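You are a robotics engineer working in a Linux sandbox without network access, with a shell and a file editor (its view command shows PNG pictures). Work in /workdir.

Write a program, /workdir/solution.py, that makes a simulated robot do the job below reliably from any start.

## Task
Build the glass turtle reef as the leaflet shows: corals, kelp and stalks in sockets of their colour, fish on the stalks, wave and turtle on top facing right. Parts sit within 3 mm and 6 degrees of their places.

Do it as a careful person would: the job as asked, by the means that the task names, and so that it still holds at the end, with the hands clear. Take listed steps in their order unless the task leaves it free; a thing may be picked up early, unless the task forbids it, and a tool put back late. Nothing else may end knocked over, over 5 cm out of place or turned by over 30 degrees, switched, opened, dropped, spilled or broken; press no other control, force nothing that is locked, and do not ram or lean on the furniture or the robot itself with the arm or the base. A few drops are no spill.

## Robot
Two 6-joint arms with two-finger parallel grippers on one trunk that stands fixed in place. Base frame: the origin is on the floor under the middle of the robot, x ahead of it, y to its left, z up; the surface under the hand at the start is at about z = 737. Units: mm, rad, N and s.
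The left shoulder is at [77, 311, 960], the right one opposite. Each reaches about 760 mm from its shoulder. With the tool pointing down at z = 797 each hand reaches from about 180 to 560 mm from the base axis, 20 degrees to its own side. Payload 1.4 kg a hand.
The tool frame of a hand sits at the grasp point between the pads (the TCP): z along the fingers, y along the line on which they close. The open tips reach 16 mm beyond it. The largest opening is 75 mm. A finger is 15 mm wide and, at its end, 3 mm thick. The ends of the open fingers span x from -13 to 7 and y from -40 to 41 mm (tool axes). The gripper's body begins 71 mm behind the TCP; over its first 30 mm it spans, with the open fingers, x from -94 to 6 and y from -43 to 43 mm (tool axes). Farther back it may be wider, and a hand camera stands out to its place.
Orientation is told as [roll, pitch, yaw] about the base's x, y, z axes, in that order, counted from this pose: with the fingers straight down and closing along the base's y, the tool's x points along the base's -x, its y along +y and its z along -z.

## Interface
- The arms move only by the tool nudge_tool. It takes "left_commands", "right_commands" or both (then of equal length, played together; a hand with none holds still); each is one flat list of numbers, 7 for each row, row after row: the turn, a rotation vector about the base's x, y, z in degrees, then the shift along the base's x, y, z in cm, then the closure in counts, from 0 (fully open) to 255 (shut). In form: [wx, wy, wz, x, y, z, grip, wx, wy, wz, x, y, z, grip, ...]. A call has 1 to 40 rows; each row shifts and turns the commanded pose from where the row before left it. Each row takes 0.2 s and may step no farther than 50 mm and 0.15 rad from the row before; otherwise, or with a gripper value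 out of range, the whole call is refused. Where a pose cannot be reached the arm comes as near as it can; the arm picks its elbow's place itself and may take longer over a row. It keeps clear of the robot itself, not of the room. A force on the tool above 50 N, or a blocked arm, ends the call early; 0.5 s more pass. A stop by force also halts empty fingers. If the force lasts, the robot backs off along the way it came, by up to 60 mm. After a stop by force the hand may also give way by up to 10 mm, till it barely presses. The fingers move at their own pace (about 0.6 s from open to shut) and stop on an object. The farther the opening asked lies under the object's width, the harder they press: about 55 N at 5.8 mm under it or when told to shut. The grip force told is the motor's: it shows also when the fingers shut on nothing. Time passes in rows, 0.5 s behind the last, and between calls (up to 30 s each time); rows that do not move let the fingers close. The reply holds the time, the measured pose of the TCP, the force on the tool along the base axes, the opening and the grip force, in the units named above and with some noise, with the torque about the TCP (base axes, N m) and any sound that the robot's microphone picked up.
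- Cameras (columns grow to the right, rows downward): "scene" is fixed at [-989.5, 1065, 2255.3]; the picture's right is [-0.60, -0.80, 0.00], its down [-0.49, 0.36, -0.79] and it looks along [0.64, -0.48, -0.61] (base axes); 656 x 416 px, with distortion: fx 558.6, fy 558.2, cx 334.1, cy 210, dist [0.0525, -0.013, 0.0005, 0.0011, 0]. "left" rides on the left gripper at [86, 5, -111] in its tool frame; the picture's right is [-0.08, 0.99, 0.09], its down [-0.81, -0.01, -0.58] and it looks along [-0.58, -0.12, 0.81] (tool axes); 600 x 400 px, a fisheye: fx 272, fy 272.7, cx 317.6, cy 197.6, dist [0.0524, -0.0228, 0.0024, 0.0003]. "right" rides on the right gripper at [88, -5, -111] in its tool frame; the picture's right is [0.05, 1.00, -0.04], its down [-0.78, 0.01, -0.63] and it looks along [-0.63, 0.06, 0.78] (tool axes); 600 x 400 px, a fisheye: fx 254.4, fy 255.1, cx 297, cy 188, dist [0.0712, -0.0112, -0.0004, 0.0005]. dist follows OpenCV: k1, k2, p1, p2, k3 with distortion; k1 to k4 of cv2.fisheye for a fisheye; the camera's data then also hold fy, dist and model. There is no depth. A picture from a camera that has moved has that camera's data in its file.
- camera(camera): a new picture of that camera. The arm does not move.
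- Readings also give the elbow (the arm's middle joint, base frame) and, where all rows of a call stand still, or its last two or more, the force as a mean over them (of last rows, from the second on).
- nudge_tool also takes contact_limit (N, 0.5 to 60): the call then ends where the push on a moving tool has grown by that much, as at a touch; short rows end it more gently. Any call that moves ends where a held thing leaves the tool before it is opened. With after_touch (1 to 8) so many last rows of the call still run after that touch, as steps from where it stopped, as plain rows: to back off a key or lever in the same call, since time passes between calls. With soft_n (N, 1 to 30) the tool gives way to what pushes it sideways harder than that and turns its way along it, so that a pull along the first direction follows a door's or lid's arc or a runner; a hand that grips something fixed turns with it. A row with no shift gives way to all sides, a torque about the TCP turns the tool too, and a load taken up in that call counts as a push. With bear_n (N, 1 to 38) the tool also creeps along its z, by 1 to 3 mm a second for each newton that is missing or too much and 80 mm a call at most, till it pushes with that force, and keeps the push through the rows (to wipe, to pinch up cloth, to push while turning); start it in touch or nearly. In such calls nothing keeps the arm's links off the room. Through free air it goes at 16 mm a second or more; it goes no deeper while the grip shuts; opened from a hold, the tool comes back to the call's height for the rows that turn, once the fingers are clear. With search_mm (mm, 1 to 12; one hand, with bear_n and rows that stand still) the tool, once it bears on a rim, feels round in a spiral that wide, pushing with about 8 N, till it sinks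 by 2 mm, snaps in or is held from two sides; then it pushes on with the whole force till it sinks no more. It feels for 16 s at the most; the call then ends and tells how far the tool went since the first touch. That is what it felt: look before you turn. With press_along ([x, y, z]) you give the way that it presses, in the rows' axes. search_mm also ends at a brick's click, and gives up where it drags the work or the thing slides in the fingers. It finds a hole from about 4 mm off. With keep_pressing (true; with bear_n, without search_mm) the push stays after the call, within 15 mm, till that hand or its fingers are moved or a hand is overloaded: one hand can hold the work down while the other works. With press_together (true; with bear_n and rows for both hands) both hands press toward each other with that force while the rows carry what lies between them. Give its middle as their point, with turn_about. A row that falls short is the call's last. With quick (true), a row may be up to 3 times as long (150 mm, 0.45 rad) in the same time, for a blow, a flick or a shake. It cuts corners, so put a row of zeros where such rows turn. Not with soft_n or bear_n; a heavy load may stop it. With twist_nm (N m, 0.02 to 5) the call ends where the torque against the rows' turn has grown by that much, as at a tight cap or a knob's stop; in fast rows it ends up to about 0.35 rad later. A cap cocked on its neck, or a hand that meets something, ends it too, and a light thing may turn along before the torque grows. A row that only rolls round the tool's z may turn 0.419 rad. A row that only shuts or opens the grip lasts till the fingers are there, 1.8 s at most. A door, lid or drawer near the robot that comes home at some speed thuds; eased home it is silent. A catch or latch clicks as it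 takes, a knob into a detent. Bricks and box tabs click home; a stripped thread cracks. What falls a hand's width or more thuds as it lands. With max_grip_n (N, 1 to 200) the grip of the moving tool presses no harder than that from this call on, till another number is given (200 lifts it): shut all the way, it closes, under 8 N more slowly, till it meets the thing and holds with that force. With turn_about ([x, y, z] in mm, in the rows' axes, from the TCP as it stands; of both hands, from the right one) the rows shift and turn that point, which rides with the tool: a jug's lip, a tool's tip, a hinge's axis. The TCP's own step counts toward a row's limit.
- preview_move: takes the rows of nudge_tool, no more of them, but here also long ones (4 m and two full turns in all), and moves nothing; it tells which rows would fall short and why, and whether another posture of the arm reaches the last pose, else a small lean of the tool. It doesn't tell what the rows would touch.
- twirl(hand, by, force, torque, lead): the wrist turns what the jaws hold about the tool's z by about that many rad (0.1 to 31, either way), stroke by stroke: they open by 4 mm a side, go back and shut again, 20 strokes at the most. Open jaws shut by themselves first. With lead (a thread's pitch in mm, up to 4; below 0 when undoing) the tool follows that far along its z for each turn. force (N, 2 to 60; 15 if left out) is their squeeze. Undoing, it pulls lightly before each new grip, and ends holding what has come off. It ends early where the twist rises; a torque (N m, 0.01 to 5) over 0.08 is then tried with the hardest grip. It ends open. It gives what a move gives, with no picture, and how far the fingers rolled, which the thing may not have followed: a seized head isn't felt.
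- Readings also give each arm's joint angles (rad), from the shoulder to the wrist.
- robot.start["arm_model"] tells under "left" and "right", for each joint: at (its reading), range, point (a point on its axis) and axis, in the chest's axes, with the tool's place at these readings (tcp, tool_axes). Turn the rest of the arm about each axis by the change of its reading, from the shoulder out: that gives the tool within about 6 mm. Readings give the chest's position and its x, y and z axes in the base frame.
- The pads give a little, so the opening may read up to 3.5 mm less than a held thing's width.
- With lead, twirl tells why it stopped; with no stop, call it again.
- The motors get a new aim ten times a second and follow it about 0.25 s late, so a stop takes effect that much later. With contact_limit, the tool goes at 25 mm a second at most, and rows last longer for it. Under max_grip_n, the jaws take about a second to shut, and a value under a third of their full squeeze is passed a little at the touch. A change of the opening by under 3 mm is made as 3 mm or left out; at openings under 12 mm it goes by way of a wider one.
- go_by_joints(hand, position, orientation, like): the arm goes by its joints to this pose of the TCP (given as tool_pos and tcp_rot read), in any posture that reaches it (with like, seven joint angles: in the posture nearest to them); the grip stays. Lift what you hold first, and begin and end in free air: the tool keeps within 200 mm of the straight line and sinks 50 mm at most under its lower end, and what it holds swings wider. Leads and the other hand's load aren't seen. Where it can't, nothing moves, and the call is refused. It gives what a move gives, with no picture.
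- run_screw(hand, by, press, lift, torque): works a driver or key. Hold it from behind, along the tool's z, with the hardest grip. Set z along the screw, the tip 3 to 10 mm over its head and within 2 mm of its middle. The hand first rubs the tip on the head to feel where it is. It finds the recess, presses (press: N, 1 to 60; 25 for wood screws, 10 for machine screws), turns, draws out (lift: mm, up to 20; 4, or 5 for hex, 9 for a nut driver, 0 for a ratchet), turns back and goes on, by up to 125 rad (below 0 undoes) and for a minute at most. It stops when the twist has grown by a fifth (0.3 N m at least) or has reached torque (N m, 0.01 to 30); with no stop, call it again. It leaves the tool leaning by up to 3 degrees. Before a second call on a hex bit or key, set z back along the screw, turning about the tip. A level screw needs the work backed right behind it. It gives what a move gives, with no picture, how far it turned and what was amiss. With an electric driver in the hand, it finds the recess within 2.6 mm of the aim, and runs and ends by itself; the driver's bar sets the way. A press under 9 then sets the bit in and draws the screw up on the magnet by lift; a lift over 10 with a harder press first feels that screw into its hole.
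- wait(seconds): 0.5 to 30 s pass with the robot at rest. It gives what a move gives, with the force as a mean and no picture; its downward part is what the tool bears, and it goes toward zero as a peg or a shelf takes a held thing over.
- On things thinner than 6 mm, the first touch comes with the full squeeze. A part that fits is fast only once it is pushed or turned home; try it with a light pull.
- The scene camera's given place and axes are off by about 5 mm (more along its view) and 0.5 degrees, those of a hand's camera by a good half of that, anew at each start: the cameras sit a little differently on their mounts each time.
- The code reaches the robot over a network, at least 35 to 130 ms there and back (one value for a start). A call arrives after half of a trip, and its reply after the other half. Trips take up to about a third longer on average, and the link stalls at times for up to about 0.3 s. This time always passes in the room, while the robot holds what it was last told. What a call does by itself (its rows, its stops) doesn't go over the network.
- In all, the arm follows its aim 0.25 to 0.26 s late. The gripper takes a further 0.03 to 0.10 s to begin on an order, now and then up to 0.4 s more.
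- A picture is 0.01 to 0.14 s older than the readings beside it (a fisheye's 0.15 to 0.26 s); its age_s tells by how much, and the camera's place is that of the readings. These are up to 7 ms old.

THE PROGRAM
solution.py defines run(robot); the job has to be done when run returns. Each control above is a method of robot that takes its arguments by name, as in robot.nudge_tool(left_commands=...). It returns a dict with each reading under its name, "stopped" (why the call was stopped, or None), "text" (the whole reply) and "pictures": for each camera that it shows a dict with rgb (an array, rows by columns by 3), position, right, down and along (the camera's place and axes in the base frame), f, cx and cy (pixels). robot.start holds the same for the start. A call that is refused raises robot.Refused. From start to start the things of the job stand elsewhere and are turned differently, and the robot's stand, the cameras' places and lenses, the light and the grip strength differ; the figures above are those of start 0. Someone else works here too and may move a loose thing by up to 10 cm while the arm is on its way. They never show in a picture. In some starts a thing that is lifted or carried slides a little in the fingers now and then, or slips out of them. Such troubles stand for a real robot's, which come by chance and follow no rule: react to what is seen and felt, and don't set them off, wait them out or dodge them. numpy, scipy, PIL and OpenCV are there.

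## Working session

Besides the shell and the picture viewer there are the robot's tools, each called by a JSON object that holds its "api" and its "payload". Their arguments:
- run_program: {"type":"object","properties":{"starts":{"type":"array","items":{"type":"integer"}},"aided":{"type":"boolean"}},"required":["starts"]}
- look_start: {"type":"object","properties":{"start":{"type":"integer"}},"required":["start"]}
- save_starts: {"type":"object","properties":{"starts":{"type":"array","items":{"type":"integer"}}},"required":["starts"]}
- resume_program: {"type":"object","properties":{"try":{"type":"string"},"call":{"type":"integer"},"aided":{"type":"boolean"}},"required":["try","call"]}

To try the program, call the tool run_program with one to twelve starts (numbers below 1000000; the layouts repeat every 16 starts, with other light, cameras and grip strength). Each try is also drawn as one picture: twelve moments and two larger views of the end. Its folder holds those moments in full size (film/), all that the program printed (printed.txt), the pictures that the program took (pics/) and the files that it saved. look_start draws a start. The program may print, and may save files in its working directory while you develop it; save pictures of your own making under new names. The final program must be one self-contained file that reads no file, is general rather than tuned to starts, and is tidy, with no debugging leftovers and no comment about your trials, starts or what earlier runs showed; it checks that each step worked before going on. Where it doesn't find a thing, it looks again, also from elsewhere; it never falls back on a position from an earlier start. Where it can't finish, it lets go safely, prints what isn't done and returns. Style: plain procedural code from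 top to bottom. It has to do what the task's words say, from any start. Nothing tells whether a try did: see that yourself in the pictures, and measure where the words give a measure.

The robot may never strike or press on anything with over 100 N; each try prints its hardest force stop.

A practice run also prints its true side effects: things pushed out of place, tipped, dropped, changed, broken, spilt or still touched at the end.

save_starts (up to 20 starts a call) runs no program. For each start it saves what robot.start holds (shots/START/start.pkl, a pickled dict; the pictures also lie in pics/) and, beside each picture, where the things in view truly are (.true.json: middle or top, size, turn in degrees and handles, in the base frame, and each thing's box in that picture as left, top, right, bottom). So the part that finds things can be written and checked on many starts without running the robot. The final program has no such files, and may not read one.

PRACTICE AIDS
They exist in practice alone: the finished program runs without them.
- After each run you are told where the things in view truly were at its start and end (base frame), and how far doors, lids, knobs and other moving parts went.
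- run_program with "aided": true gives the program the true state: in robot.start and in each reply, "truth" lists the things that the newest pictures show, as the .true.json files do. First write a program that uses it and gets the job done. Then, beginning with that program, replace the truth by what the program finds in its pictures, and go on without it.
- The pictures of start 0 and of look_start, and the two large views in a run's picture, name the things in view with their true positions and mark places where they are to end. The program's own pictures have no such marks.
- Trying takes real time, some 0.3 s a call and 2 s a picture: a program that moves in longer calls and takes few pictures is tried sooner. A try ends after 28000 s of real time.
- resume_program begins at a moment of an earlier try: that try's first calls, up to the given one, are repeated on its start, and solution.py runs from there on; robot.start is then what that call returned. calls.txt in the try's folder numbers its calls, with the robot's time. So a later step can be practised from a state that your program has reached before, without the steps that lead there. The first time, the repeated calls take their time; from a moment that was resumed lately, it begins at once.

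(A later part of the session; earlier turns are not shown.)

{"api": "run_program", "payload": {"starts": [160,161,162,163,164,165,166,167,168,169,170,171]}}

```text
start 160: the program ran to its end; ended at 1981 s after 1226 calls; force stops 0; side effects: none; picture: runs/025_start160/film.png
truly, at the start (base frame, mm): brain coral middle [543.0, 255.0, 775.0], turned 19.0 degrees; anemone middle [455.0, 339.0, 777.0], turned 86.0 degrees; tube sponge middle [618.0, -72.0, 779.0], turned -102.0 degrees; fish stalk middle [575.0, -186.0, 785.0], turned -113.0 degrees; staghorn coral middle [510.0, -201.0, 780.0], turned 2.0 degrees; kelp frond middle [400.0, 275.0, 791.0], turned -88.0 degrees; tube sponge middle [477.0, 240.0, 779.0], turned -75.0 degrees; fish stalk middle [536.0, -64.0, 782.0], turned 141.0 degrees; staghorn coral middle [640.0, -171.0, 780.0], turned 16.0 degrees; kelp frond middle [412.0, 225.0, 791.0], turned -92.0 degrees; tube sponge middle [389.0, 324.0, 779.0], turned 180.0 degrees; fish stalk middle [478.0, -77.0, 782.0], turned -108.0 degrees; staghorn coral middle [564.0, -137.0, 780.0], turned -42.0 degrees; anemone middle [466.0, 290.0, 777.0], turned 79.0 degrees; brain coral middle [520.0, 354.0, 775.0], turned -88.0 degrees; little fish middle [322.0, 296.0, 771.0], turned -77.0 degrees
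truly, at the end (base frame, mm): brain coral middle [455.0, 80.0, 777.0], turned -146.0 degrees; anemone middle [456.0, 114.0, 779.0], turned -33.0 degrees; tube sponge middle [502.0, -6.0, 781.0], turned -27.0 degrees; staghorn coral middle [564.0, -2.0, 782.0], turned 2.0 degrees; kelp frond middle [550.0, 152.0, 793.0], turned 175.0 degrees; tube sponge middle [522.0, 171.0, 781.0], turned 165.0 degrees; fish stalk middle [490.0, 169.0, 788.0], turned -132.0 degrees; staghorn coral middle [466.0, 145.0, 782.0], turned 78.0 degrees; kelp frond middle [580.0, 27.0, 793.0], turned -92.0 degrees; tube sponge middle [585.0, 61.0, 781.0], turned 120.0 degrees; fish stalk middle [581.0, 93.0, 788.0], turned -142.0 degrees; staghorn coral middle [570.0, 125.0, 782.0], turned -72.0 degrees; anemone middle [479.0, 17.0, 779.0], turned -70.0 degrees; brain coral middle [463.0, 47.0, 777.0], turned -166.0 degrees; little fish middle [493.0, 170.0, 823.0], turned -166.0 degrees; little fish middle [530.0, -17.0, 823.0], turned 15.0 degrees
The reef is built.

start 161: the program ran to its end; ended at 1487 s after 855 calls; force stops 0; side effects: none; picture: runs/025_start161/film.png
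truly, at the start (base frame, mm): brain coral middle [506.0, -209.0, 781.0], turned 161.0 degrees; anemone middle [501.0, 212.0, 783.0], turned 122.0 degrees; tube sponge middle [505.0, -112.0, 785.0], turned -31.0 degrees; fish stalk middle [444.0, -231.0, 788.0], turned 149.0 degrees; staghorn coral middle [437.0, 210.0, 786.0], turned -123.0 degrees; kelp frond middle [371.0, 308.0, 796.0], turned 36.0 degrees; tube sponge middle [372.0, 259.0, 785.0], turned 69.0 degrees; fish stalk middle [438.0, -87.0, 788.0], turned 49.0 degrees; staghorn coral middle [500.0, 309.0, 786.0], turned -28.0 degrees; kelp frond middle [372.0, 210.0, 796.0], turned 154.0 degrees; tube sponge middle [441.0, -162.0, 785.0], turned 26.0 degrees; fish stalk middle [376.0, -113.0, 791.0], turned 30.0 degrees; staghorn coral middle [436.0, 309.0, 786.0], turned 160.0 degrees; anemone middle [436.0, 260.0, 783.0], turned 40.0 degrees; brain coral middle [377.0, -211.0, 781.0], turned 28.0 degrees; little fish middle [302.0, 295.0, 778.0], turned -89.0 degrees
truly, at the end (base frame, mm): brain coral middle [383.0, 65.0, 783.0], turned -123.0 degrees; anemone middle [393.0, 1.0, 785.0], turned -104.0 degrees; tube sponge middle [466.0, 135.0, 787.0], turned -31.0 degrees; fish stalk middle [435.0, 141.0, 794.0], turned 89.0 degrees; staghorn coral middle [501.0, 82.0, 788.0], turned 102.0 degrees; kelp frond middle [488.0, 112.0, 798.0], turned -22.0 degrees; tube sponge middle [502.0, 19.0, 787.0], turned 33.0 degrees; fish stalk middle [437.0, -42.0, 794.0], turned 18.0 degrees; staghorn coral middle [468.0, -36.0, 788.0], turned -119.0 degrees; kelp frond middle [490.0, -12.0, 798.0], turned 168.0 degrees; tube sponge middle [410.0, -26.0, 787.0], turned -37.0 degrees; staghorn coral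 middle [407.0, 124.0, 788.0], turned -155.0 degrees; anemone middle [391.0, 97.0, 785.0], turned -79.0 degrees; brain coral middle [384.0, 32.0, 783.0], turned 148.0 degrees; little fish middle [505.0, 48.0, 828.0], turned 91.0 degrees; little fish middle [437.0, 141.0, 828.0], turned -179.0 degrees
The reef is built.

start 162: the program ran to its end; ended at 1432 s after 903 calls; force stops 0; side effects: none; picture: runs/025_start162/film.png
truly, at the start (base frame, mm): brain coral middle [428.0, 260.0, 772.0], turned 163.0 degrees; anemone middle [366.0, 207.0, 775.0], turned 127.0 degrees; tube sponge middle [518.0, -162.0, 776.0], turned 33.0 degrees; fish stalk middle [458.0, -265.0, 783.0], turned -36.0 degrees; staghorn coral middle [499.0, 165.0, 777.0], turned 74.0 degrees; kelp frond middle [363.0, 256.0, 788.0], turned 123.0 degrees; tube sponge middle [523.0, -261.0, 776.0], turned -147.0 degrees; fish stalk middle [453.0, -166.0, 783.0], turned 146.0 degrees; staghorn coral middle [494.0, 264.0, 777.0], turned 168.0 degrees; kelp frond middle [434.0, 161.0, 788.0], turned 128.0 degrees; tube sponge middle [369.0, 157.0, 776.0], turned -121.0 degrees; fish stalk middle [366.0, -175.0, 780.0], turned -95.0 degrees; staghorn coral middle [455.0, -216.0, 777.0], turned 144.0 degrees; anemone middle [431.0, 211.0, 775.0], turned -92.0 degrees; brain coral middle [393.0, -268.0, 772.0], turned 16.0 degrees; little fish middle [294.0, 240.0, 769.0], turned -87.0 degrees
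truly, at the end (base frame, mm): brain coral middle [387.0, 11.0, 774.0], turned 78.0 degrees; anemone middle [392.0, 43.0, 776.0], turned 8.0 degrees; tube sponge middle [508.0, -30.0, 778.0], turned 33.0 degrees; fish stalk middle [510.0, 2.0, 785.0], turned -40.0 degrees; staghorn coral middle [408.0, 72.0, 779.0], turned 40.0 degrees; kelp frond middle [490.0, 64.0, 790.0], turned 63.0 degrees; tube sponge middle [416.0, -79.0, 778.0], turned 93.0 degrees; fish stalk middle [445.0, -95.0, 785.0], turned -142.0 degrees; staghorn coral middle [504.0, 34.0, 779.0], turned 168.0 degrees; kelp frond middle [497.0, -61.0, 790.0], turned 128.0 degrees; tube sponge middle [466.0, 87.0, 778.0], turned 88.0 degrees; fish stalk middle [434.0, 90.0, 785.0], turned -80.0 degrees; staghorn coral middle [477.0, -87.0, 779.0], turned 142.0 degrees; anemone middle [399.0, -54.0, 776.0], turned 118.0 degrees; brain coral middle [388.0, -22.0, 774.0], turned 93.0 degrees; little fish middle [437.0, 90.0, 819.0], turned -177.0 degrees
The reef is built.

start 163: the program ran to its end; ended at 1526 s after 850 calls; force stops 0; side effects: none; picture: runs/025_start163/film.png
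truly, at the start (base frame, mm): brain coral middle [394.0, -201.0, 783.0], turned 62.0 degrees; anemone middle [378.0, 282.0, 785.0], turned 31.0 degrees; tube sponge middle [380.0, 231.0, 787.0], turned -138.0 degrees; fish stalk middle [461.0, -199.0, 793.0], turned -167.0 degrees; staghorn coral middle [376.0, 332.0, 788.0], turned 24.0 degrees; kelp frond middle [512.0, 236.0, 798.0], turned -22.0 degrees; tube sponge middle [443.0, 334.0, 787.0], turned -27.0 degrees; fish stalk middle [441.0, -79.0, 790.0], turned 140.0 degrees; staghorn coral middle [446.0, 233.0, 788.0], turned 92.0 degrees; kelp frond middle [509.0, 336.0, 798.0], turned -169.0 degrees; tube sponge middle [459.0, -149.0, 787.0], turned 21.0 degrees; fish stalk middle [391.0, -101.0, 793.0], turned 98.0 degrees; staghorn coral middle [524.0, -97.0, 788.0], turned -171.0 degrees; anemone middle [444.0, 284.0, 785.0], turned 102.0 degrees; brain coral middle [527.0, -197.0, 783.0], turned 169.0 degrees; little fish middle [305.0, 317.0, 779.0], turned -88.0 degrees
truly, at the end (base frame, mm): brain coral middle [395.0, 82.0, 785.0], turned 123.0 degrees; anemone middle [405.0, 16.0, 787.0], turned -119.0 degrees; tube sponge middle [516.0, 37.0, 789.0], turned -137.0 degrees; fish stalk middle [451.0, -27.0, 796.0], turned -166.0 degrees; staghorn coral middle [417.0, 143.0, 790.0], turned 68.0 degrees; kelp frond middle [505.0, 5.0, 800.0], turned -141.0 degrees; tube sponge middle [476.0, 157.0, 789.0], turned -178.0 degrees; fish stalk middle [445.0, 161.0, 796.0], turned -144.0 degrees; staghorn coral middle [514.0, 103.0, 790.0], turned -88.0 degrees; kelp frond middle [501.0, 133.0, 800.0], turned 43.0 degrees; tube sponge middle [423.0, -11.0, 789.0], turned -39.0 degrees; fish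 stalk middle [519.0, 70.0, 796.0], turned 9.0 degrees; staghorn coral middle [483.0, -19.0, 790.0], turned -5.0 degrees; anemone middle [401.0, 115.0, 787.0], turned -17.0 degrees; brain coral middle [395.0, 48.0, 785.0], turned -145.0 degrees; little fish middle [519.0, 67.0, 830.0], turned 94.0 degrees
The reef is built.

start 164: the program ran to its end; ended at 1768 s after 993 calls; force stops 0; side effects: none; picture: runs/025_start164/film.png
truly, at the start (base frame, mm): brain coral middle [524.0, 370.0, 769.0], turned -140.0 degrees; anemone middle [507.0, 468.0, 772.0], turned -20.0 degrees; tube sponge middle [581.0, 49.0, 773.0], turned -25.0 degrees; fish stalk middle [533.0, -60.0, 780.0], turned -120.0 degrees; staghorn coral middle [452.0, 408.0, 774.0], turned -110.0 degrees; kelp frond middle [387.0, 397.0, 785.0], turned 93.0 degrees; tube sponge middle [460.0, 359.0, 773.0], turned -24.0 degrees; fish stalk middle [516.0, 38.0, 780.0], turned 149.0 degrees; staghorn coral middle [525.0, -11.0, 774.0], turned 150.0 degrees; kelp frond middle [443.0, 457.0, 785.0], turned -103.0 degrees; tube sponge middle [469.0, -71.0, 773.0], turned -7.0 degrees; fish stalk middle [452.0, 48.0, 777.0], turned -100.0 degrees; staghorn coral middle [396.0, 348.0, 774.0], turned -110.0 degrees; anemone middle [379.0, 445.0, 772.0], turned -119.0 degrees; brain coral middle [597.0, -48.0, 769.0], turned -94.0 degrees; little fish middle [312.0, 421.0, 766.0], turned -80.0 degrees
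truly, at the end (base frame, mm): brain coral middle [436.0, 172.0, 771.0], turned -157.0 degrees; anemone middle [450.0, 142.0, 773.0], turned -19.0 degrees; tube sponge middle [471.0, 119.0, 775.0], turned 53.0 degrees; fish stalk middle [469.0, 289.0, 782.0], turned -90.0 degrees; staghorn coral middle [531.0, 118.0, 776.0], turned -110.0 degrees; kelp frond middle [528.0, 269.0, 786.0], turned 33.0 degrees; tube sponge middle [556.0, 178.0, 775.0], turned -23.0 degrees; fish stalk middle [500.0, 107.0, 782.0], turned 156.0 degrees; staghorn coral middle [445.0, 268.0, 776.0], turned -152.0 degrees; kelp frond middle [549.0, 146.0, 786.0], turned -58.0 degrees; tube sponge middle [502.0, 288.0, 775.0], turned -6.0 degrees; fish stalk middle [554.0, 210.0, 782.0], turned -56.0 degrees; staghorn coral middle [545.0, 241.0, 776.0], turned 131.0 degrees; anemone middle [433.0, 238.0, 773.0], turned 90.0 degrees; brain coral middle [431.0, 205.0, 771.0], turned -79.0 degrees; little fish middle [555.0, 206.0, 816.0], turned 100.0 degrees
The reef is built.

start 165: the program ran to its end; ended at 2725 s after 1644 calls; force stops 0; side effects: none; picture: runs/025_start165/film.png
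truly, at the start (base frame, mm): brain coral middle [509.0, 112.0, 776.0], turned 125.0 degrees; anemone middle [550.0, 0.0, 778.0], turned 89.0 degrees; tube sponge middle [423.0, 30.0, 780.0], turned -114.0 degrees; fish stalk middle [391.0, -401.0, 786.0], turned -39.0 degrees; staghorn coral middle [477.0, -319.0, 781.0], turned -30.0 degrees; kelp frond middle [455.0, -415.0, 791.0], turned 94.0 degrees; tube sponge middle [327.0, -386.0, 780.0], turned 135.0 degrees; fish stalk middle [413.0, -304.0, 786.0], turned 59.0 degrees; staghorn coral middle [486.0, 15.0, 781.0], turned 67.0 degrees; kelp frond middle [497.0, 63.0, 791.0], turned 123.0 degrees; tube sponge middle [402.0, -353.0, 780.0], turned -119.0 degrees; fish stalk middle [349.0, -289.0, 786.0], turned 131.0 degrees; staghorn coral middle [445.0, 126.0, 781.0], turned -173.0 degrees; anemone middle [572.0, 97.0, 778.0], turned -41.0 degrees; brain coral middle [434.0, 78.0, 776.0], turned 129.0 degrees; little fish middle [374.0, 130.0, 773.0], turned -103.0 degrees
truly, at the end (base frame, mm): brain coral middle [391.0, -148.0, 778.0], turned 62.0 degrees; anemone middle [392.0, -181.0, 780.0], turned 30.0 degrees; tube sponge middle [498.0, -66.0, 782.0], turned 35.0 degrees; fish stalk middle [514.0, -160.0, 789.0], turned -108.0 degrees; staghorn coral middle [518.0, -128.0, 783.0], turned 29.0 degrees; kelp frond middle [484.0, -217.0, 793.0], turned 108.0 degrees; tube sponge middle [503.0, -191.0, 782.0], turned -151.0 degrees; fish stalk middle [468.0, -54.0, 789.0], turned 64.0 degrees; staghorn coral middle [457.0, -235.0, 783.0], turned 65.0 degrees; kelp frond middle [514.0, -95.0, 793.0], turned 16.0 degrees; tube sponge middle [401.0, -211.0, 782.0], turned 179.0 degrees; fish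 stalk middle [424.0, -234.0, 789.0], turned 132.0 degrees; staghorn coral middle [437.0, -64.0, 783.0], turned 170.0 degrees; anemone middle [414.0, -86.0, 780.0], turned -43.0 degrees; brain coral middle [399.0, -116.0, 778.0], turned -172.0 degrees; little fish middle [421.0, -233.0, 823.0], turned -14.0 degrees
The reef is built.

start 166: the program ran to its end; ended at 1740 s after 1046 calls; force stops 0; side effects: none; picture: runs/025_start166/film.png
truly, at the start (base frame, mm): brain coral middle [523.0, 110.0, 769.0], turned 65.0 degrees; anemone middle [459.0, 122.0, 771.0], turned -122.0 degrees; tube sponge middle [377.0, 37.0, 773.0], turned -145.0 degrees; fish stalk middle [364.0, -390.0, 779.0], turned 23.0 degrees; staghorn coral middle [300.0, -379.0, 774.0], turned -80.0 degrees; kelp frond middle [395.0, 134.0, 784.0], turned 79.0 degrees; tube sponge middle [441.0, 25.0, 773.0], turned 169.0 degrees; fish stalk middle [394.0, -277.0, 776.0], turned 101.0 degrees; staghorn coral middle [445.0, -306.0, 774.0], turned 148.0 degrees; kelp frond middle [386.0, 86.0, 784.0], turned 63.0 degrees; tube sponge middle [372.0, -343.0, 773.0], turned 146.0 degrees; fish stalk middle [318.0, -282.0, 779.0], turned -46.0 degrees; staghorn coral middle [505.0, 14.0, 774.0], turned -119.0 degrees; anemone middle [427.0, -402.0, 771.0], turned 0.0 degrees; brain coral middle [450.0, 74.0, 769.0], turned -94.0 degrees; little fish middle [324.0, 135.0, 765.0], turned -101.0 degrees
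truly, at the end (base frame, mm): brain coral middle [353.0, -141.0, 771.0], turned -11.0 degrees; anemone middle [373.0, -78.0, 773.0], turned 120.0 degrees; tube sponge middle [467.0, -177.0, 775.0], turned -11.0 degrees; fish stalk middle [391.0, -224.0, 782.0], turned 68.0 degrees; staghorn coral middle [423.0, -223.0, 776.0], turned -82.0 degrees; kelp frond middle [472.0, -81.0, 786.0], turned 170.0 degrees; tube sponge middle [367.0, -202.0, 775.0], turned 125.0 degrees; fish stalk middle [425.0, -43.0, 782.0], turned 10.0 degrees; staghorn coral middle [478.0, -114.0, 776.0], turned 178.0 degrees; kelp frond middle [449.0, -205.0, 786.0], turned 123.0 degrees; tube sponge middle [454.0, -54.0, 775.0], turned 87.0 degrees; fish stalk middle [476.0, -146.0, 782.0], turned 110.0 degrees; staghorn coral middle [394.0, -55.0, 776.0], turned -148.0 degrees; anemone middle [355.0, -173.0, 773.0], turned -118.0 degrees; brain coral middle [359.0, -108.0, 771.0], turned 162.0 degrees; little fish middle [428.0, -44.0, 815.0], turned 169.0 degrees
The reef is built.

start 167: the program ran to its end; ended at 1471 s after 871 calls; force stops 0; side effects: none; picture: runs/025_start167/film.png
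truly, at the start (base frame, mm): brain coral middle [439.0, -411.0, 774.0], turned 47.0 degrees; anemone middle [308.0, -387.0, 776.0], turned -118.0 degrees; tube sponge middle [518.0, 16.0, 778.0], turned -25.0 degrees; fish stalk middle [373.0, -399.0, 785.0], turned 175.0 degrees; staghorn coral middle [387.0, 40.0, 779.0], turned -65.0 degrees; kelp frond middle [471.0, 127.0, 790.0], turned 51.0 degrees; tube sponge middle [452.0, 27.0, 778.0], turned -33.0 degrees; fish stalk middle [392.0, -300.0, 785.0], turned -159.0 degrees; staghorn coral middle [405.0, 139.0, 779.0], turned -108.0 degrees; kelp frond middle [382.0, -350.0, 790.0], turned 82.0 degrees; tube sponge middle [396.0, 90.0, 778.0], turned -140.0 degrees; fish stalk middle [308.0, -271.0, 782.0], turned -78.0 degrees; staghorn coral middle [461.0, 78.0, 779.0], turned 105.0 degrees; anemone middle [536.0, 115.0, 776.0], turned 70.0 degrees; brain coral middle [457.0, -313.0, 774.0], turned -133.0 degrees; little fish middle [332.0, 140.0, 771.0], turned -100.0 degrees
truly, at the end (base frame, mm): brain coral middle [369.0, -109.0, 776.0], turned 62.0 degrees; anemone middle [365.0, -176.0, 778.0], turned -117.0 degrees; tube sponge middle [377.0, -206.0, 780.0], turned 66.0 degrees; fish stalk middle [489.0, -148.0, 787.0], turned -80.0 degrees; staghorn coral middle [491.0, -115.0, 781.0], turned -65.0 degrees; kelp frond middle [484.0, -82.0, 792.0], turned -8.0 degrees; tube sponge middle [466.0, -54.0, 780.0], turned 174.0 degrees; fish stalk middle [401.0, -228.0, 787.0], turned -158.0 degrees; staghorn coral middle [404.0, -55.0, 781.0], turned -80.0 degrees; kelp frond middle [461.0, -208.0, 792.0], turned 127.0 degrees; tube sponge middle [479.0, -180.0, 780.0], turned 174.0 degrees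; fish stalk middle [436.0, -43.0, 787.0], turned -22.0 degrees; staghorn coral middle [434.0, -228.0, 781.0], turned 75.0 degrees; anemone middle [382.0, -79.0, 778.0], turned -111.0 degrees; brain coral middle [363.0, -143.0, 776.0], turned -132.0 degrees; little fish middle [438.0, -43.0, 822.0], turned 170.0 degrees
The reef is built.

start 168: the program ran to its end; ended at 1780 s after 1094 calls; force stops 0; side effects: none; picture: runs/025_start168/film.png
truly, at the start (base frame, mm): brain coral middle [435.0, -325.0, 783.0], turned -108.0 degrees; anemone middle [626.0, 86.0, 785.0], turned 17.0 degrees; tube sponge middle [581.0, -244.0, 787.0], turned 162.0 degrees; fish stalk middle [501.0, -334.0, 793.0], turned 173.0 degrees; staghorn coral middle [567.0, -343.0, 788.0], turned -89.0 degrees; kelp frond middle [560.0, 95.0, 798.0], turned 44.0 degrees; tube sponge middle [508.0, 205.0, 787.0], turned -109.0 degrees; fish stalk middle [524.0, -211.0, 790.0], turned 165.0 degrees; staghorn coral middle [494.0, 105.0, 788.0], turned 6.0 degrees; kelp frond middle [501.0, 155.0, 798.0], turned 52.0 degrees; tube sponge middle [574.0, 196.0, 787.0], turned -169.0 degrees; fish stalk middle [438.0, -201.0, 790.0], turned 77.0 degrees; staghorn coral middle [508.0, -285.0, 788.0], turned 85.0 degrees; anemone middle [640.0, 186.0, 785.0], turned -145.0 degrees; brain coral middle [567.0, 146.0, 783.0], turned -176.0 degrees; little fish middle [436.0, 202.0, 779.0], turned -98.0 degrees
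truly, at the end (base frame, mm): brain coral middle [480.0, -79.0, 784.0], turned -5.0 degrees; anemone middle [497.0, -14.0, 787.0], turned 33.0 degrees; tube sponge middle [596.0, -111.0, 788.0], turned 161.0 degrees; fish stalk middle [605.0, -79.0, 796.0], turned -128.0 degrees; staghorn coral middle [518.0, 11.0, 789.0], turned -28.0 degrees; kelp frond middle [580.0, -140.0, 800.0], turned 60.0 degrees; tube sponge middle [495.0, -142.0, 788.0], turned -174.0 degrees; fish stalk middle [549.0, 24.0, 796.0], turned 161.0 degrees; staghorn coral middle [606.0, -46.0, 789.0], turned -21.0 degrees; kelp frond middle [598.0, -13.0, 800.0], turned -9.0 degrees; tube sponge middle [578.0, 14.0, 788.0], turned 176.0 degrees; fish stalk middle [521.0, -163.0, 796.0], turned -20.0 degrees; staghorn coral middle [555.0, -161.0, 789.0], turned 101.0 degrees; anemone middle [483.0, -112.0, 787.0], turned 171.0 degrees; brain coral middle [484.0, -45.0, 784.0], turned 95.0 degrees; little fish middle [605.0, -82.0, 830.0], turned 81.0 degrees
The reef is built.

start 169: the program ran to its end; ended at 2127 s after 1250 calls; force stops 0; side effects: none; picture: runs/025_start169/film.png
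truly, at the start (base frame, mm): brain coral middle [484.0, -139.0, 785.0], turned -105.0 degrees; anemone middle [347.0, 333.0, 787.0], turned 107.0 degrees; tube sponge middle [346.0, 382.0, 789.0], turned 5.0 degrees; fish stalk middle [418.0, -140.0, 795.0], turned -40.0 degrees; staghorn coral middle [412.0, 383.0, 790.0], turned 50.0 degrees; kelp frond middle [353.0, -141.0, 800.0], turned 25.0 degrees; tube sponge middle [478.0, 285.0, 789.0], turned 163.0 degrees; fish stalk middle [417.0, -41.0, 795.0], turned 124.0 degrees; staghorn coral middle [348.0, 284.0, 790.0], turned -108.0 degrees; kelp frond middle [418.0, -91.0, 800.0], turned 165.0 degrees; tube sponge middle [413.0, 284.0, 789.0], turned -159.0 degrees; fish stalk middle [352.0, -42.0, 795.0], turned -131.0 degrees; staghorn coral middle [482.0, -41.0, 790.0], turned 112.0 degrees; anemone middle [412.0, 334.0, 787.0], turned -106.0 degrees; brain coral middle [477.0, 384.0, 785.0], turned 122.0 degrees; little fish middle [277.0, 369.0, 782.0], turned -89.0 degrees
truly, at the end (base frame, mm): brain coral middle [359.0, 137.0, 787.0], turned -30.0 degrees; anemone middle [367.0, 168.0, 789.0], turned 46.0 degrees; tube sponge middle [385.0, 45.0, 791.0], turned -55.0 degrees; fish stalk middle [413.0, 29.0, 798.0], turned -98.0 degrees; staghorn coral middle [444.0, 35.0, 792.0], turned 108.0 degrees; kelp frond middle [466.0, 60.0, 802.0], turned 176.0 degrees; tube sponge middle [442.0, 208.0, 791.0], turned 12.0 degrees; fish stalk middle [411.0, 213.0, 798.0], turned 125.0 degrees; staghorn coral middle [477.0, 155.0, 792.0], turned 133.0 degrees; kelp frond middle [464.0, 185.0, 802.0], turned 106.0 degrees; tube sponge middle [478.0, 91.0, 791.0], turned 81.0 degrees; fish stalk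 middle [481.0, 123.0, 798.0], turned 139.0 degrees; staghorn coral middle [383.0, 196.0, 792.0], turned 156.0 degrees; anemone middle [368.0, 72.0, 789.0], turned 136.0 degrees; brain coral middle [359.0, 104.0, 787.0], turned 121.0 degrees; little fish middle [415.0, 214.0, 832.0], turned -177.0 degrees
The reef is built.

start 170: the program ran to its end; ended at 4436 s after 2389 calls; force stops 0; side effects: none; picture: runs/025_start170/film.png
truly, at the start (base frame, mm): brain coral middle [477.0, -278.0, 773.0], turned 28.0 degrees; anemone middle [617.0, -277.0, 776.0], turned -176.0 degrees; tube sponge middle [616.0, -172.0, 778.0], turned 169.0 degrees; fish stalk middle [547.0, -278.0, 784.0], turned -41.0 degrees; staghorn coral middle [474.0, 177.0, 779.0], turned -50.0 degrees; kelp frond middle [613.0, 284.0, 790.0], turned -18.0 degrees; tube sponge middle [613.0, 178.0, 778.0], turned -156.0 degrees; fish stalk middle [553.0, -148.0, 781.0], turned 17.0 degrees; staghorn coral middle [473.0, 230.0, 779.0], turned -135.0 degrees; kelp frond middle [543.0, 177.0, 790.0], turned -132.0 degrees; tube sponge middle [546.0, -225.0, 778.0], turned -56.0 degrees; fish stalk middle [476.0, -173.0, 784.0], turned -124.0 degrees; staghorn coral middle [473.0, 283.0, 779.0], turned -152.0 degrees; anemone middle [543.0, 283.0, 776.0], turned -57.0 degrees; brain coral middle [543.0, 230.0, 773.0], turned -87.0 degrees; little fish middle [398.0, 269.0, 770.0], turned -90.0 degrees
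truly, at the end (base frame, mm): brain coral middle [486.0, -16.0, 775.0], turned 117.0 degrees; anemone middle [494.0, -50.0, 778.0], turned -175.0 degrees; tube sponge middle [612.0, -32.0, 780.0], turned 169.0 degrees; fish stalk middle [541.0, 101.0, 787.0], turned -9.0 degrees; staghorn coral middle [612.0, 37.0, 781.0], turned -83.0 degrees; kelp frond middle [599.0, 70.0, 792.0], turned -48.0 degrees; tube sponge middle [512.0, -79.0, 780.0], turned -155.0 degrees; fish stalk middle [617.0, 2.0, 787.0], turned 70.0 degrees; staghorn coral middle [576.0, -90.0, 781.0], turned -164.0 degrees; kelp frond middle [599.0, -65.0, 792.0], turned -140.0 degrees; tube sponge middle [576.0, 94.0, 780.0], turned -52.0 degrees; fish stalk middle [543.0, -97.0, 787.0], turned 56.0 degrees; staghorn coral middle [511.0, 83.0, 781.0], turned -108.0 degrees; anemone middle [494.0, 53.0, 778.0], turned -89.0 degrees; brain coral middle [486.0, 19.0, 775.0], turned -177.0 degrees; little fish middle [521.0, 57.0, 776.0], turned -28.0 degrees
Not done, or not seen in place: fish, fish, wave, turtle

start 171: the program ran to its end; ended at 1655 s after 994 calls; force stops 0; side effects: none; picture: runs/025_start171/film.png
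truly, at the start (base frame, mm): brain coral middle [354.0, 212.0, 787.0], turned 118.0 degrees; anemone middle [488.0, 166.0, 789.0], turned 23.0 degrees; tube sponge middle [419.0, 264.0, 791.0], turned -170.0 degrees; fish stalk middle [435.0, -264.0, 797.0], turned 179.0 degrees; staghorn coral middle [498.0, -163.0, 792.0], turned -177.0 degrees; kelp frond middle [353.0, 262.0, 802.0], turned 9.0 degrees; tube sponge middle [422.0, 164.0, 791.0], turned 160.0 degrees; fish stalk middle [446.0, -142.0, 794.0], turned 115.0 degrees; staghorn coral middle [420.0, 214.0, 792.0], turned -67.0 degrees; kelp frond middle [433.0, -215.0, 802.0], turned 37.0 degrees; tube sponge middle [356.0, 162.0, 791.0], turned 58.0 degrees; fish stalk middle [366.0, -167.0, 797.0], turned -67.0 degrees; staghorn coral middle [484.0, 266.0, 792.0], turned -107.0 degrees; anemone middle [501.0, -262.0, 789.0], turned -48.0 degrees; brain coral middle [369.0, -266.0, 787.0], turned 97.0 degrees; little fish middle [283.0, 247.0, 783.0], turned -88.0 degrees
truly, at the end (base frame, mm): brain coral middle [370.0, 14.0, 789.0], turned 15.0 degrees; anemone middle [381.0, -51.0, 791.0], turned 159.0 degrees; tube sponge middle [398.0, -78.0, 793.0], turned 117.0 degrees; fish stalk middle [426.0, -94.0, 800.0], turned -104.0 degrees; staghorn coral middle [458.0, -87.0, 793.0], turned 32.0 degrees; kelp frond middle [475.0, 65.0, 804.0], turned -48.0 degrees; tube sponge middle [453.0, 88.0, 793.0], turned 41.0 degrees; fish stalk middle [420.0, 92.0, 800.0], turned 161.0 degrees; staghorn coral middle [489.0, 35.0, 793.0], turned 156.0 degrees; kelp frond middle [480.0, -62.0, 804.0], turned 98.0 degrees; tube sponge middle [491.0, -30.0, 793.0], turned 59.0 degrees; fish stalk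 middle [494.0, 2.0, 800.0], turned 9.0 degrees; staghorn coral middle [393.0, 74.0, 793.0], turned -104.0 degrees; anemone middle [377.0, 46.0, 791.0], turned -168.0 degrees; brain coral middle [372.0, -20.0, 789.0], turned 175.0 degrees; little fish middle [423.0, 92.0, 834.0], turned -178.0 degrees
The reef is built.
```

```bash
cd /workdir && ls runs | tail -15 && dev/st runs/025_* && wc -l src/*.py
```

```text
024_start109
024_start125
024_start141
025_start160
025_start161
025_start162
025_start163
025_start164
025_start165
025_start166
025_start167
025_start168
025_start169
025_start170
025_start171
025_start160 0anem@0:SSSTrH1 . . . . . . . 8spon@303:TrrH1 . . 11stal@422:TH2 . . . 15fish@589:TrH3TH1THTH1THTHTHH1TH1 16fish@921:TH1THTH 17fish@1031:TH4 18wave@1094:STHTH1 .  real 3236 s cpu 134 s
025_start161 0anem@0:SSSTrH1 1anem@65:TrrH1 2brai@96:T(r)x4H1 3brai@129:TrrH1 4stag@164:TrrrH1 5stag@201:TH2 . . 8spon@299:TH2 9spon@341:T(r)x6H1 . 11stal@407:rTH1 . . . . 16fish@611:TH1TH 17fish@681:TH1X 18wave@727:rrrSTHTrH1 19turt@793:TrH1  real 2325 s cpu 161 s
025_start162 0anem@0:SSTrH1 1anem@66:TrrrH1 2brai@105:TrH1 3brai@140:TrrH1 . . . . 8spon@328:T(r)x5H1 . . 11stal@447:TrH1 . . . . 16fish@657:TrH1 17fish@699:TH1TH 18wave@782:STrH1 .  real 2100 s cpu 134 s
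025_start163 0anem@0:SSTrH1 1anem@64:TrrH1 2brai@94:TrrrH1 3brai@129:TrrrH1 4stag@164:TrH1 5stag@205:TrrrH1 6stag@249:T(r)x5H1 7spon@283:rTH1 8spon@318:TrrrH1 9spon@356:T(r)x7H1 10stal@393:THrrH1 . . . . . . . 18wave@720:STHT(r)x4H1 19turt@788:TrH1  real 2412 s cpu 195 s
025_start164 0anem@0:SSSTH1 . 2brai@104:rTH1 . 4stag@182:TrrH1 . 6stag@257:TrH1 . . . . . . 13kelp@521:TrH1 14kelp@556:rTH1 . . 17fish@683:ISITISTH1THXTH 18wave@842:STH1TH1 .  real 2611 s cpu 165 s
025_start165 0anem@0:STH1 . 2brai@100:TH5H1 . . 5stag@271:TrrH1 6stag@313:TrrH1 7spon@353:TrH1 8spon@388:TrrH1 9spon@425:TrH1 . . . 13kelp@562:TrH1 . . . . 18wave@752:rrSTHtHTHTHHH3 . 16fish@951:(r)x13(TH)x13 17fish@1433:(TH)x4 15fish@1549:IThXc  real 4551 s cpu 249 s
025_start166 0anem@0:SSTrH1 . . 3brai@141:TrH1 4stag@175:T(r)x5H1 5stag@211:TrH1 . . 8spon@327:TrH1X3X1rH1 9spon@450:TrH1 . . 12stal@557:STH1 . . 15fish@674:TrH1TH . 17fish@797:TrH1 18wave@840:STH1T(r)x5H1 19turt@920:rTrH1 15fish@957:THcc  real 2495 s cpu 168 s
025_start167 0anem@0:SSTH1 . . 3brai@128:TH2 4stag@169:TrrH1 . . 7spon@285:TrrH1 8spon@326:rTrH1 . 10stal@404:TrH1 . . 13kelp@521:TrH1 . . 16fish@635:TH1TH . 18wave@756:(r)x17TrrH1 .  real 2207 s cpu 146 s
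025_start168 0anem@0:SSSTH1 . 2brai@103:TrrrH1 3brai@138:TH(X)x41 . 5stag@208:TrrrH3 . . . . . . . . . 15fish@607:TrrH1TH1 16fish@688:TH1TH 17fish@766:TrH1TH 18wave@847:STH1 19turt@894:rTH1 16fish@934:THTHTrH  real 2628 s cpu 137 s
025_start169 0anem@0:STrH1 . . . 4stag@163:TrrrH1 5stag@200:TrXH1 . 7spon@285:TrrH1 . . . 11stal@434:TrH1 . 13kelp@513:TrH1 . . . . 18wave@724:STHTH2TrrH1 . 16fish@884:(r)x4(TH)x8rTH  real 3421 s cpu 175 s
025_start170 0anem@0:SSTH1 1anem@66:TrH1 . . . . 6stag@251:TrH1 . . . . 11stal@437:TrH1 . . . 15fish@586:TH1TH1XTHXtstTH1TH7HX1DSTH1TH7H7H1X 16fish@1183:ccSISISIISISIIISIIIrIIISISISIISIrIISISI=FAIL 16fish@1434:IISISIISIrISISIIISISISIIISISIISISIISISI=FAIL 16fish@1676:ISIISIISIS(ISI)x4IISISIIISIrSISISI=FAIL 16fish@1915:ISIISIrI(IS)x4IISIIS(I)x5rSISIISIISI=FAIL 16fish@2160:IrrSI(r)x25I(r)x4S(I)x8S(I)x12SI=FAIL  real 5559 s cpu 590 s
025_start171 0anem@0:XXSSSTrH1 1anem@73:TrH1 2brai@112:TH5 3brai@182:TrrH1 4stag@220:TrrH1 . 6stag@289:TrH1 . 8spon@358:T(r)x4H1 . . . . 13kelp@541:TrH1 14kelp@572:TrH1 15fish@608:TH1TH1 . 17fish@714:THTH1TH1 18wave@818:SXSTHTHH1 19turt@928:TrH1  real 2333 s cpu 173 s
   172 src/a_geom.py
    68 src/b_kit.py
   124 src/b_parts.py
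   124 src/c_state.py
   204 src/d_see.py
   398 src/e_find.py
    88 src/f_move.py
   238 src/g_plan.py
    97 src/h_survey.py
   181 src/i_grip.py
   222 src/j_handle.py
   146 src/z_run.py
  2062 total
```

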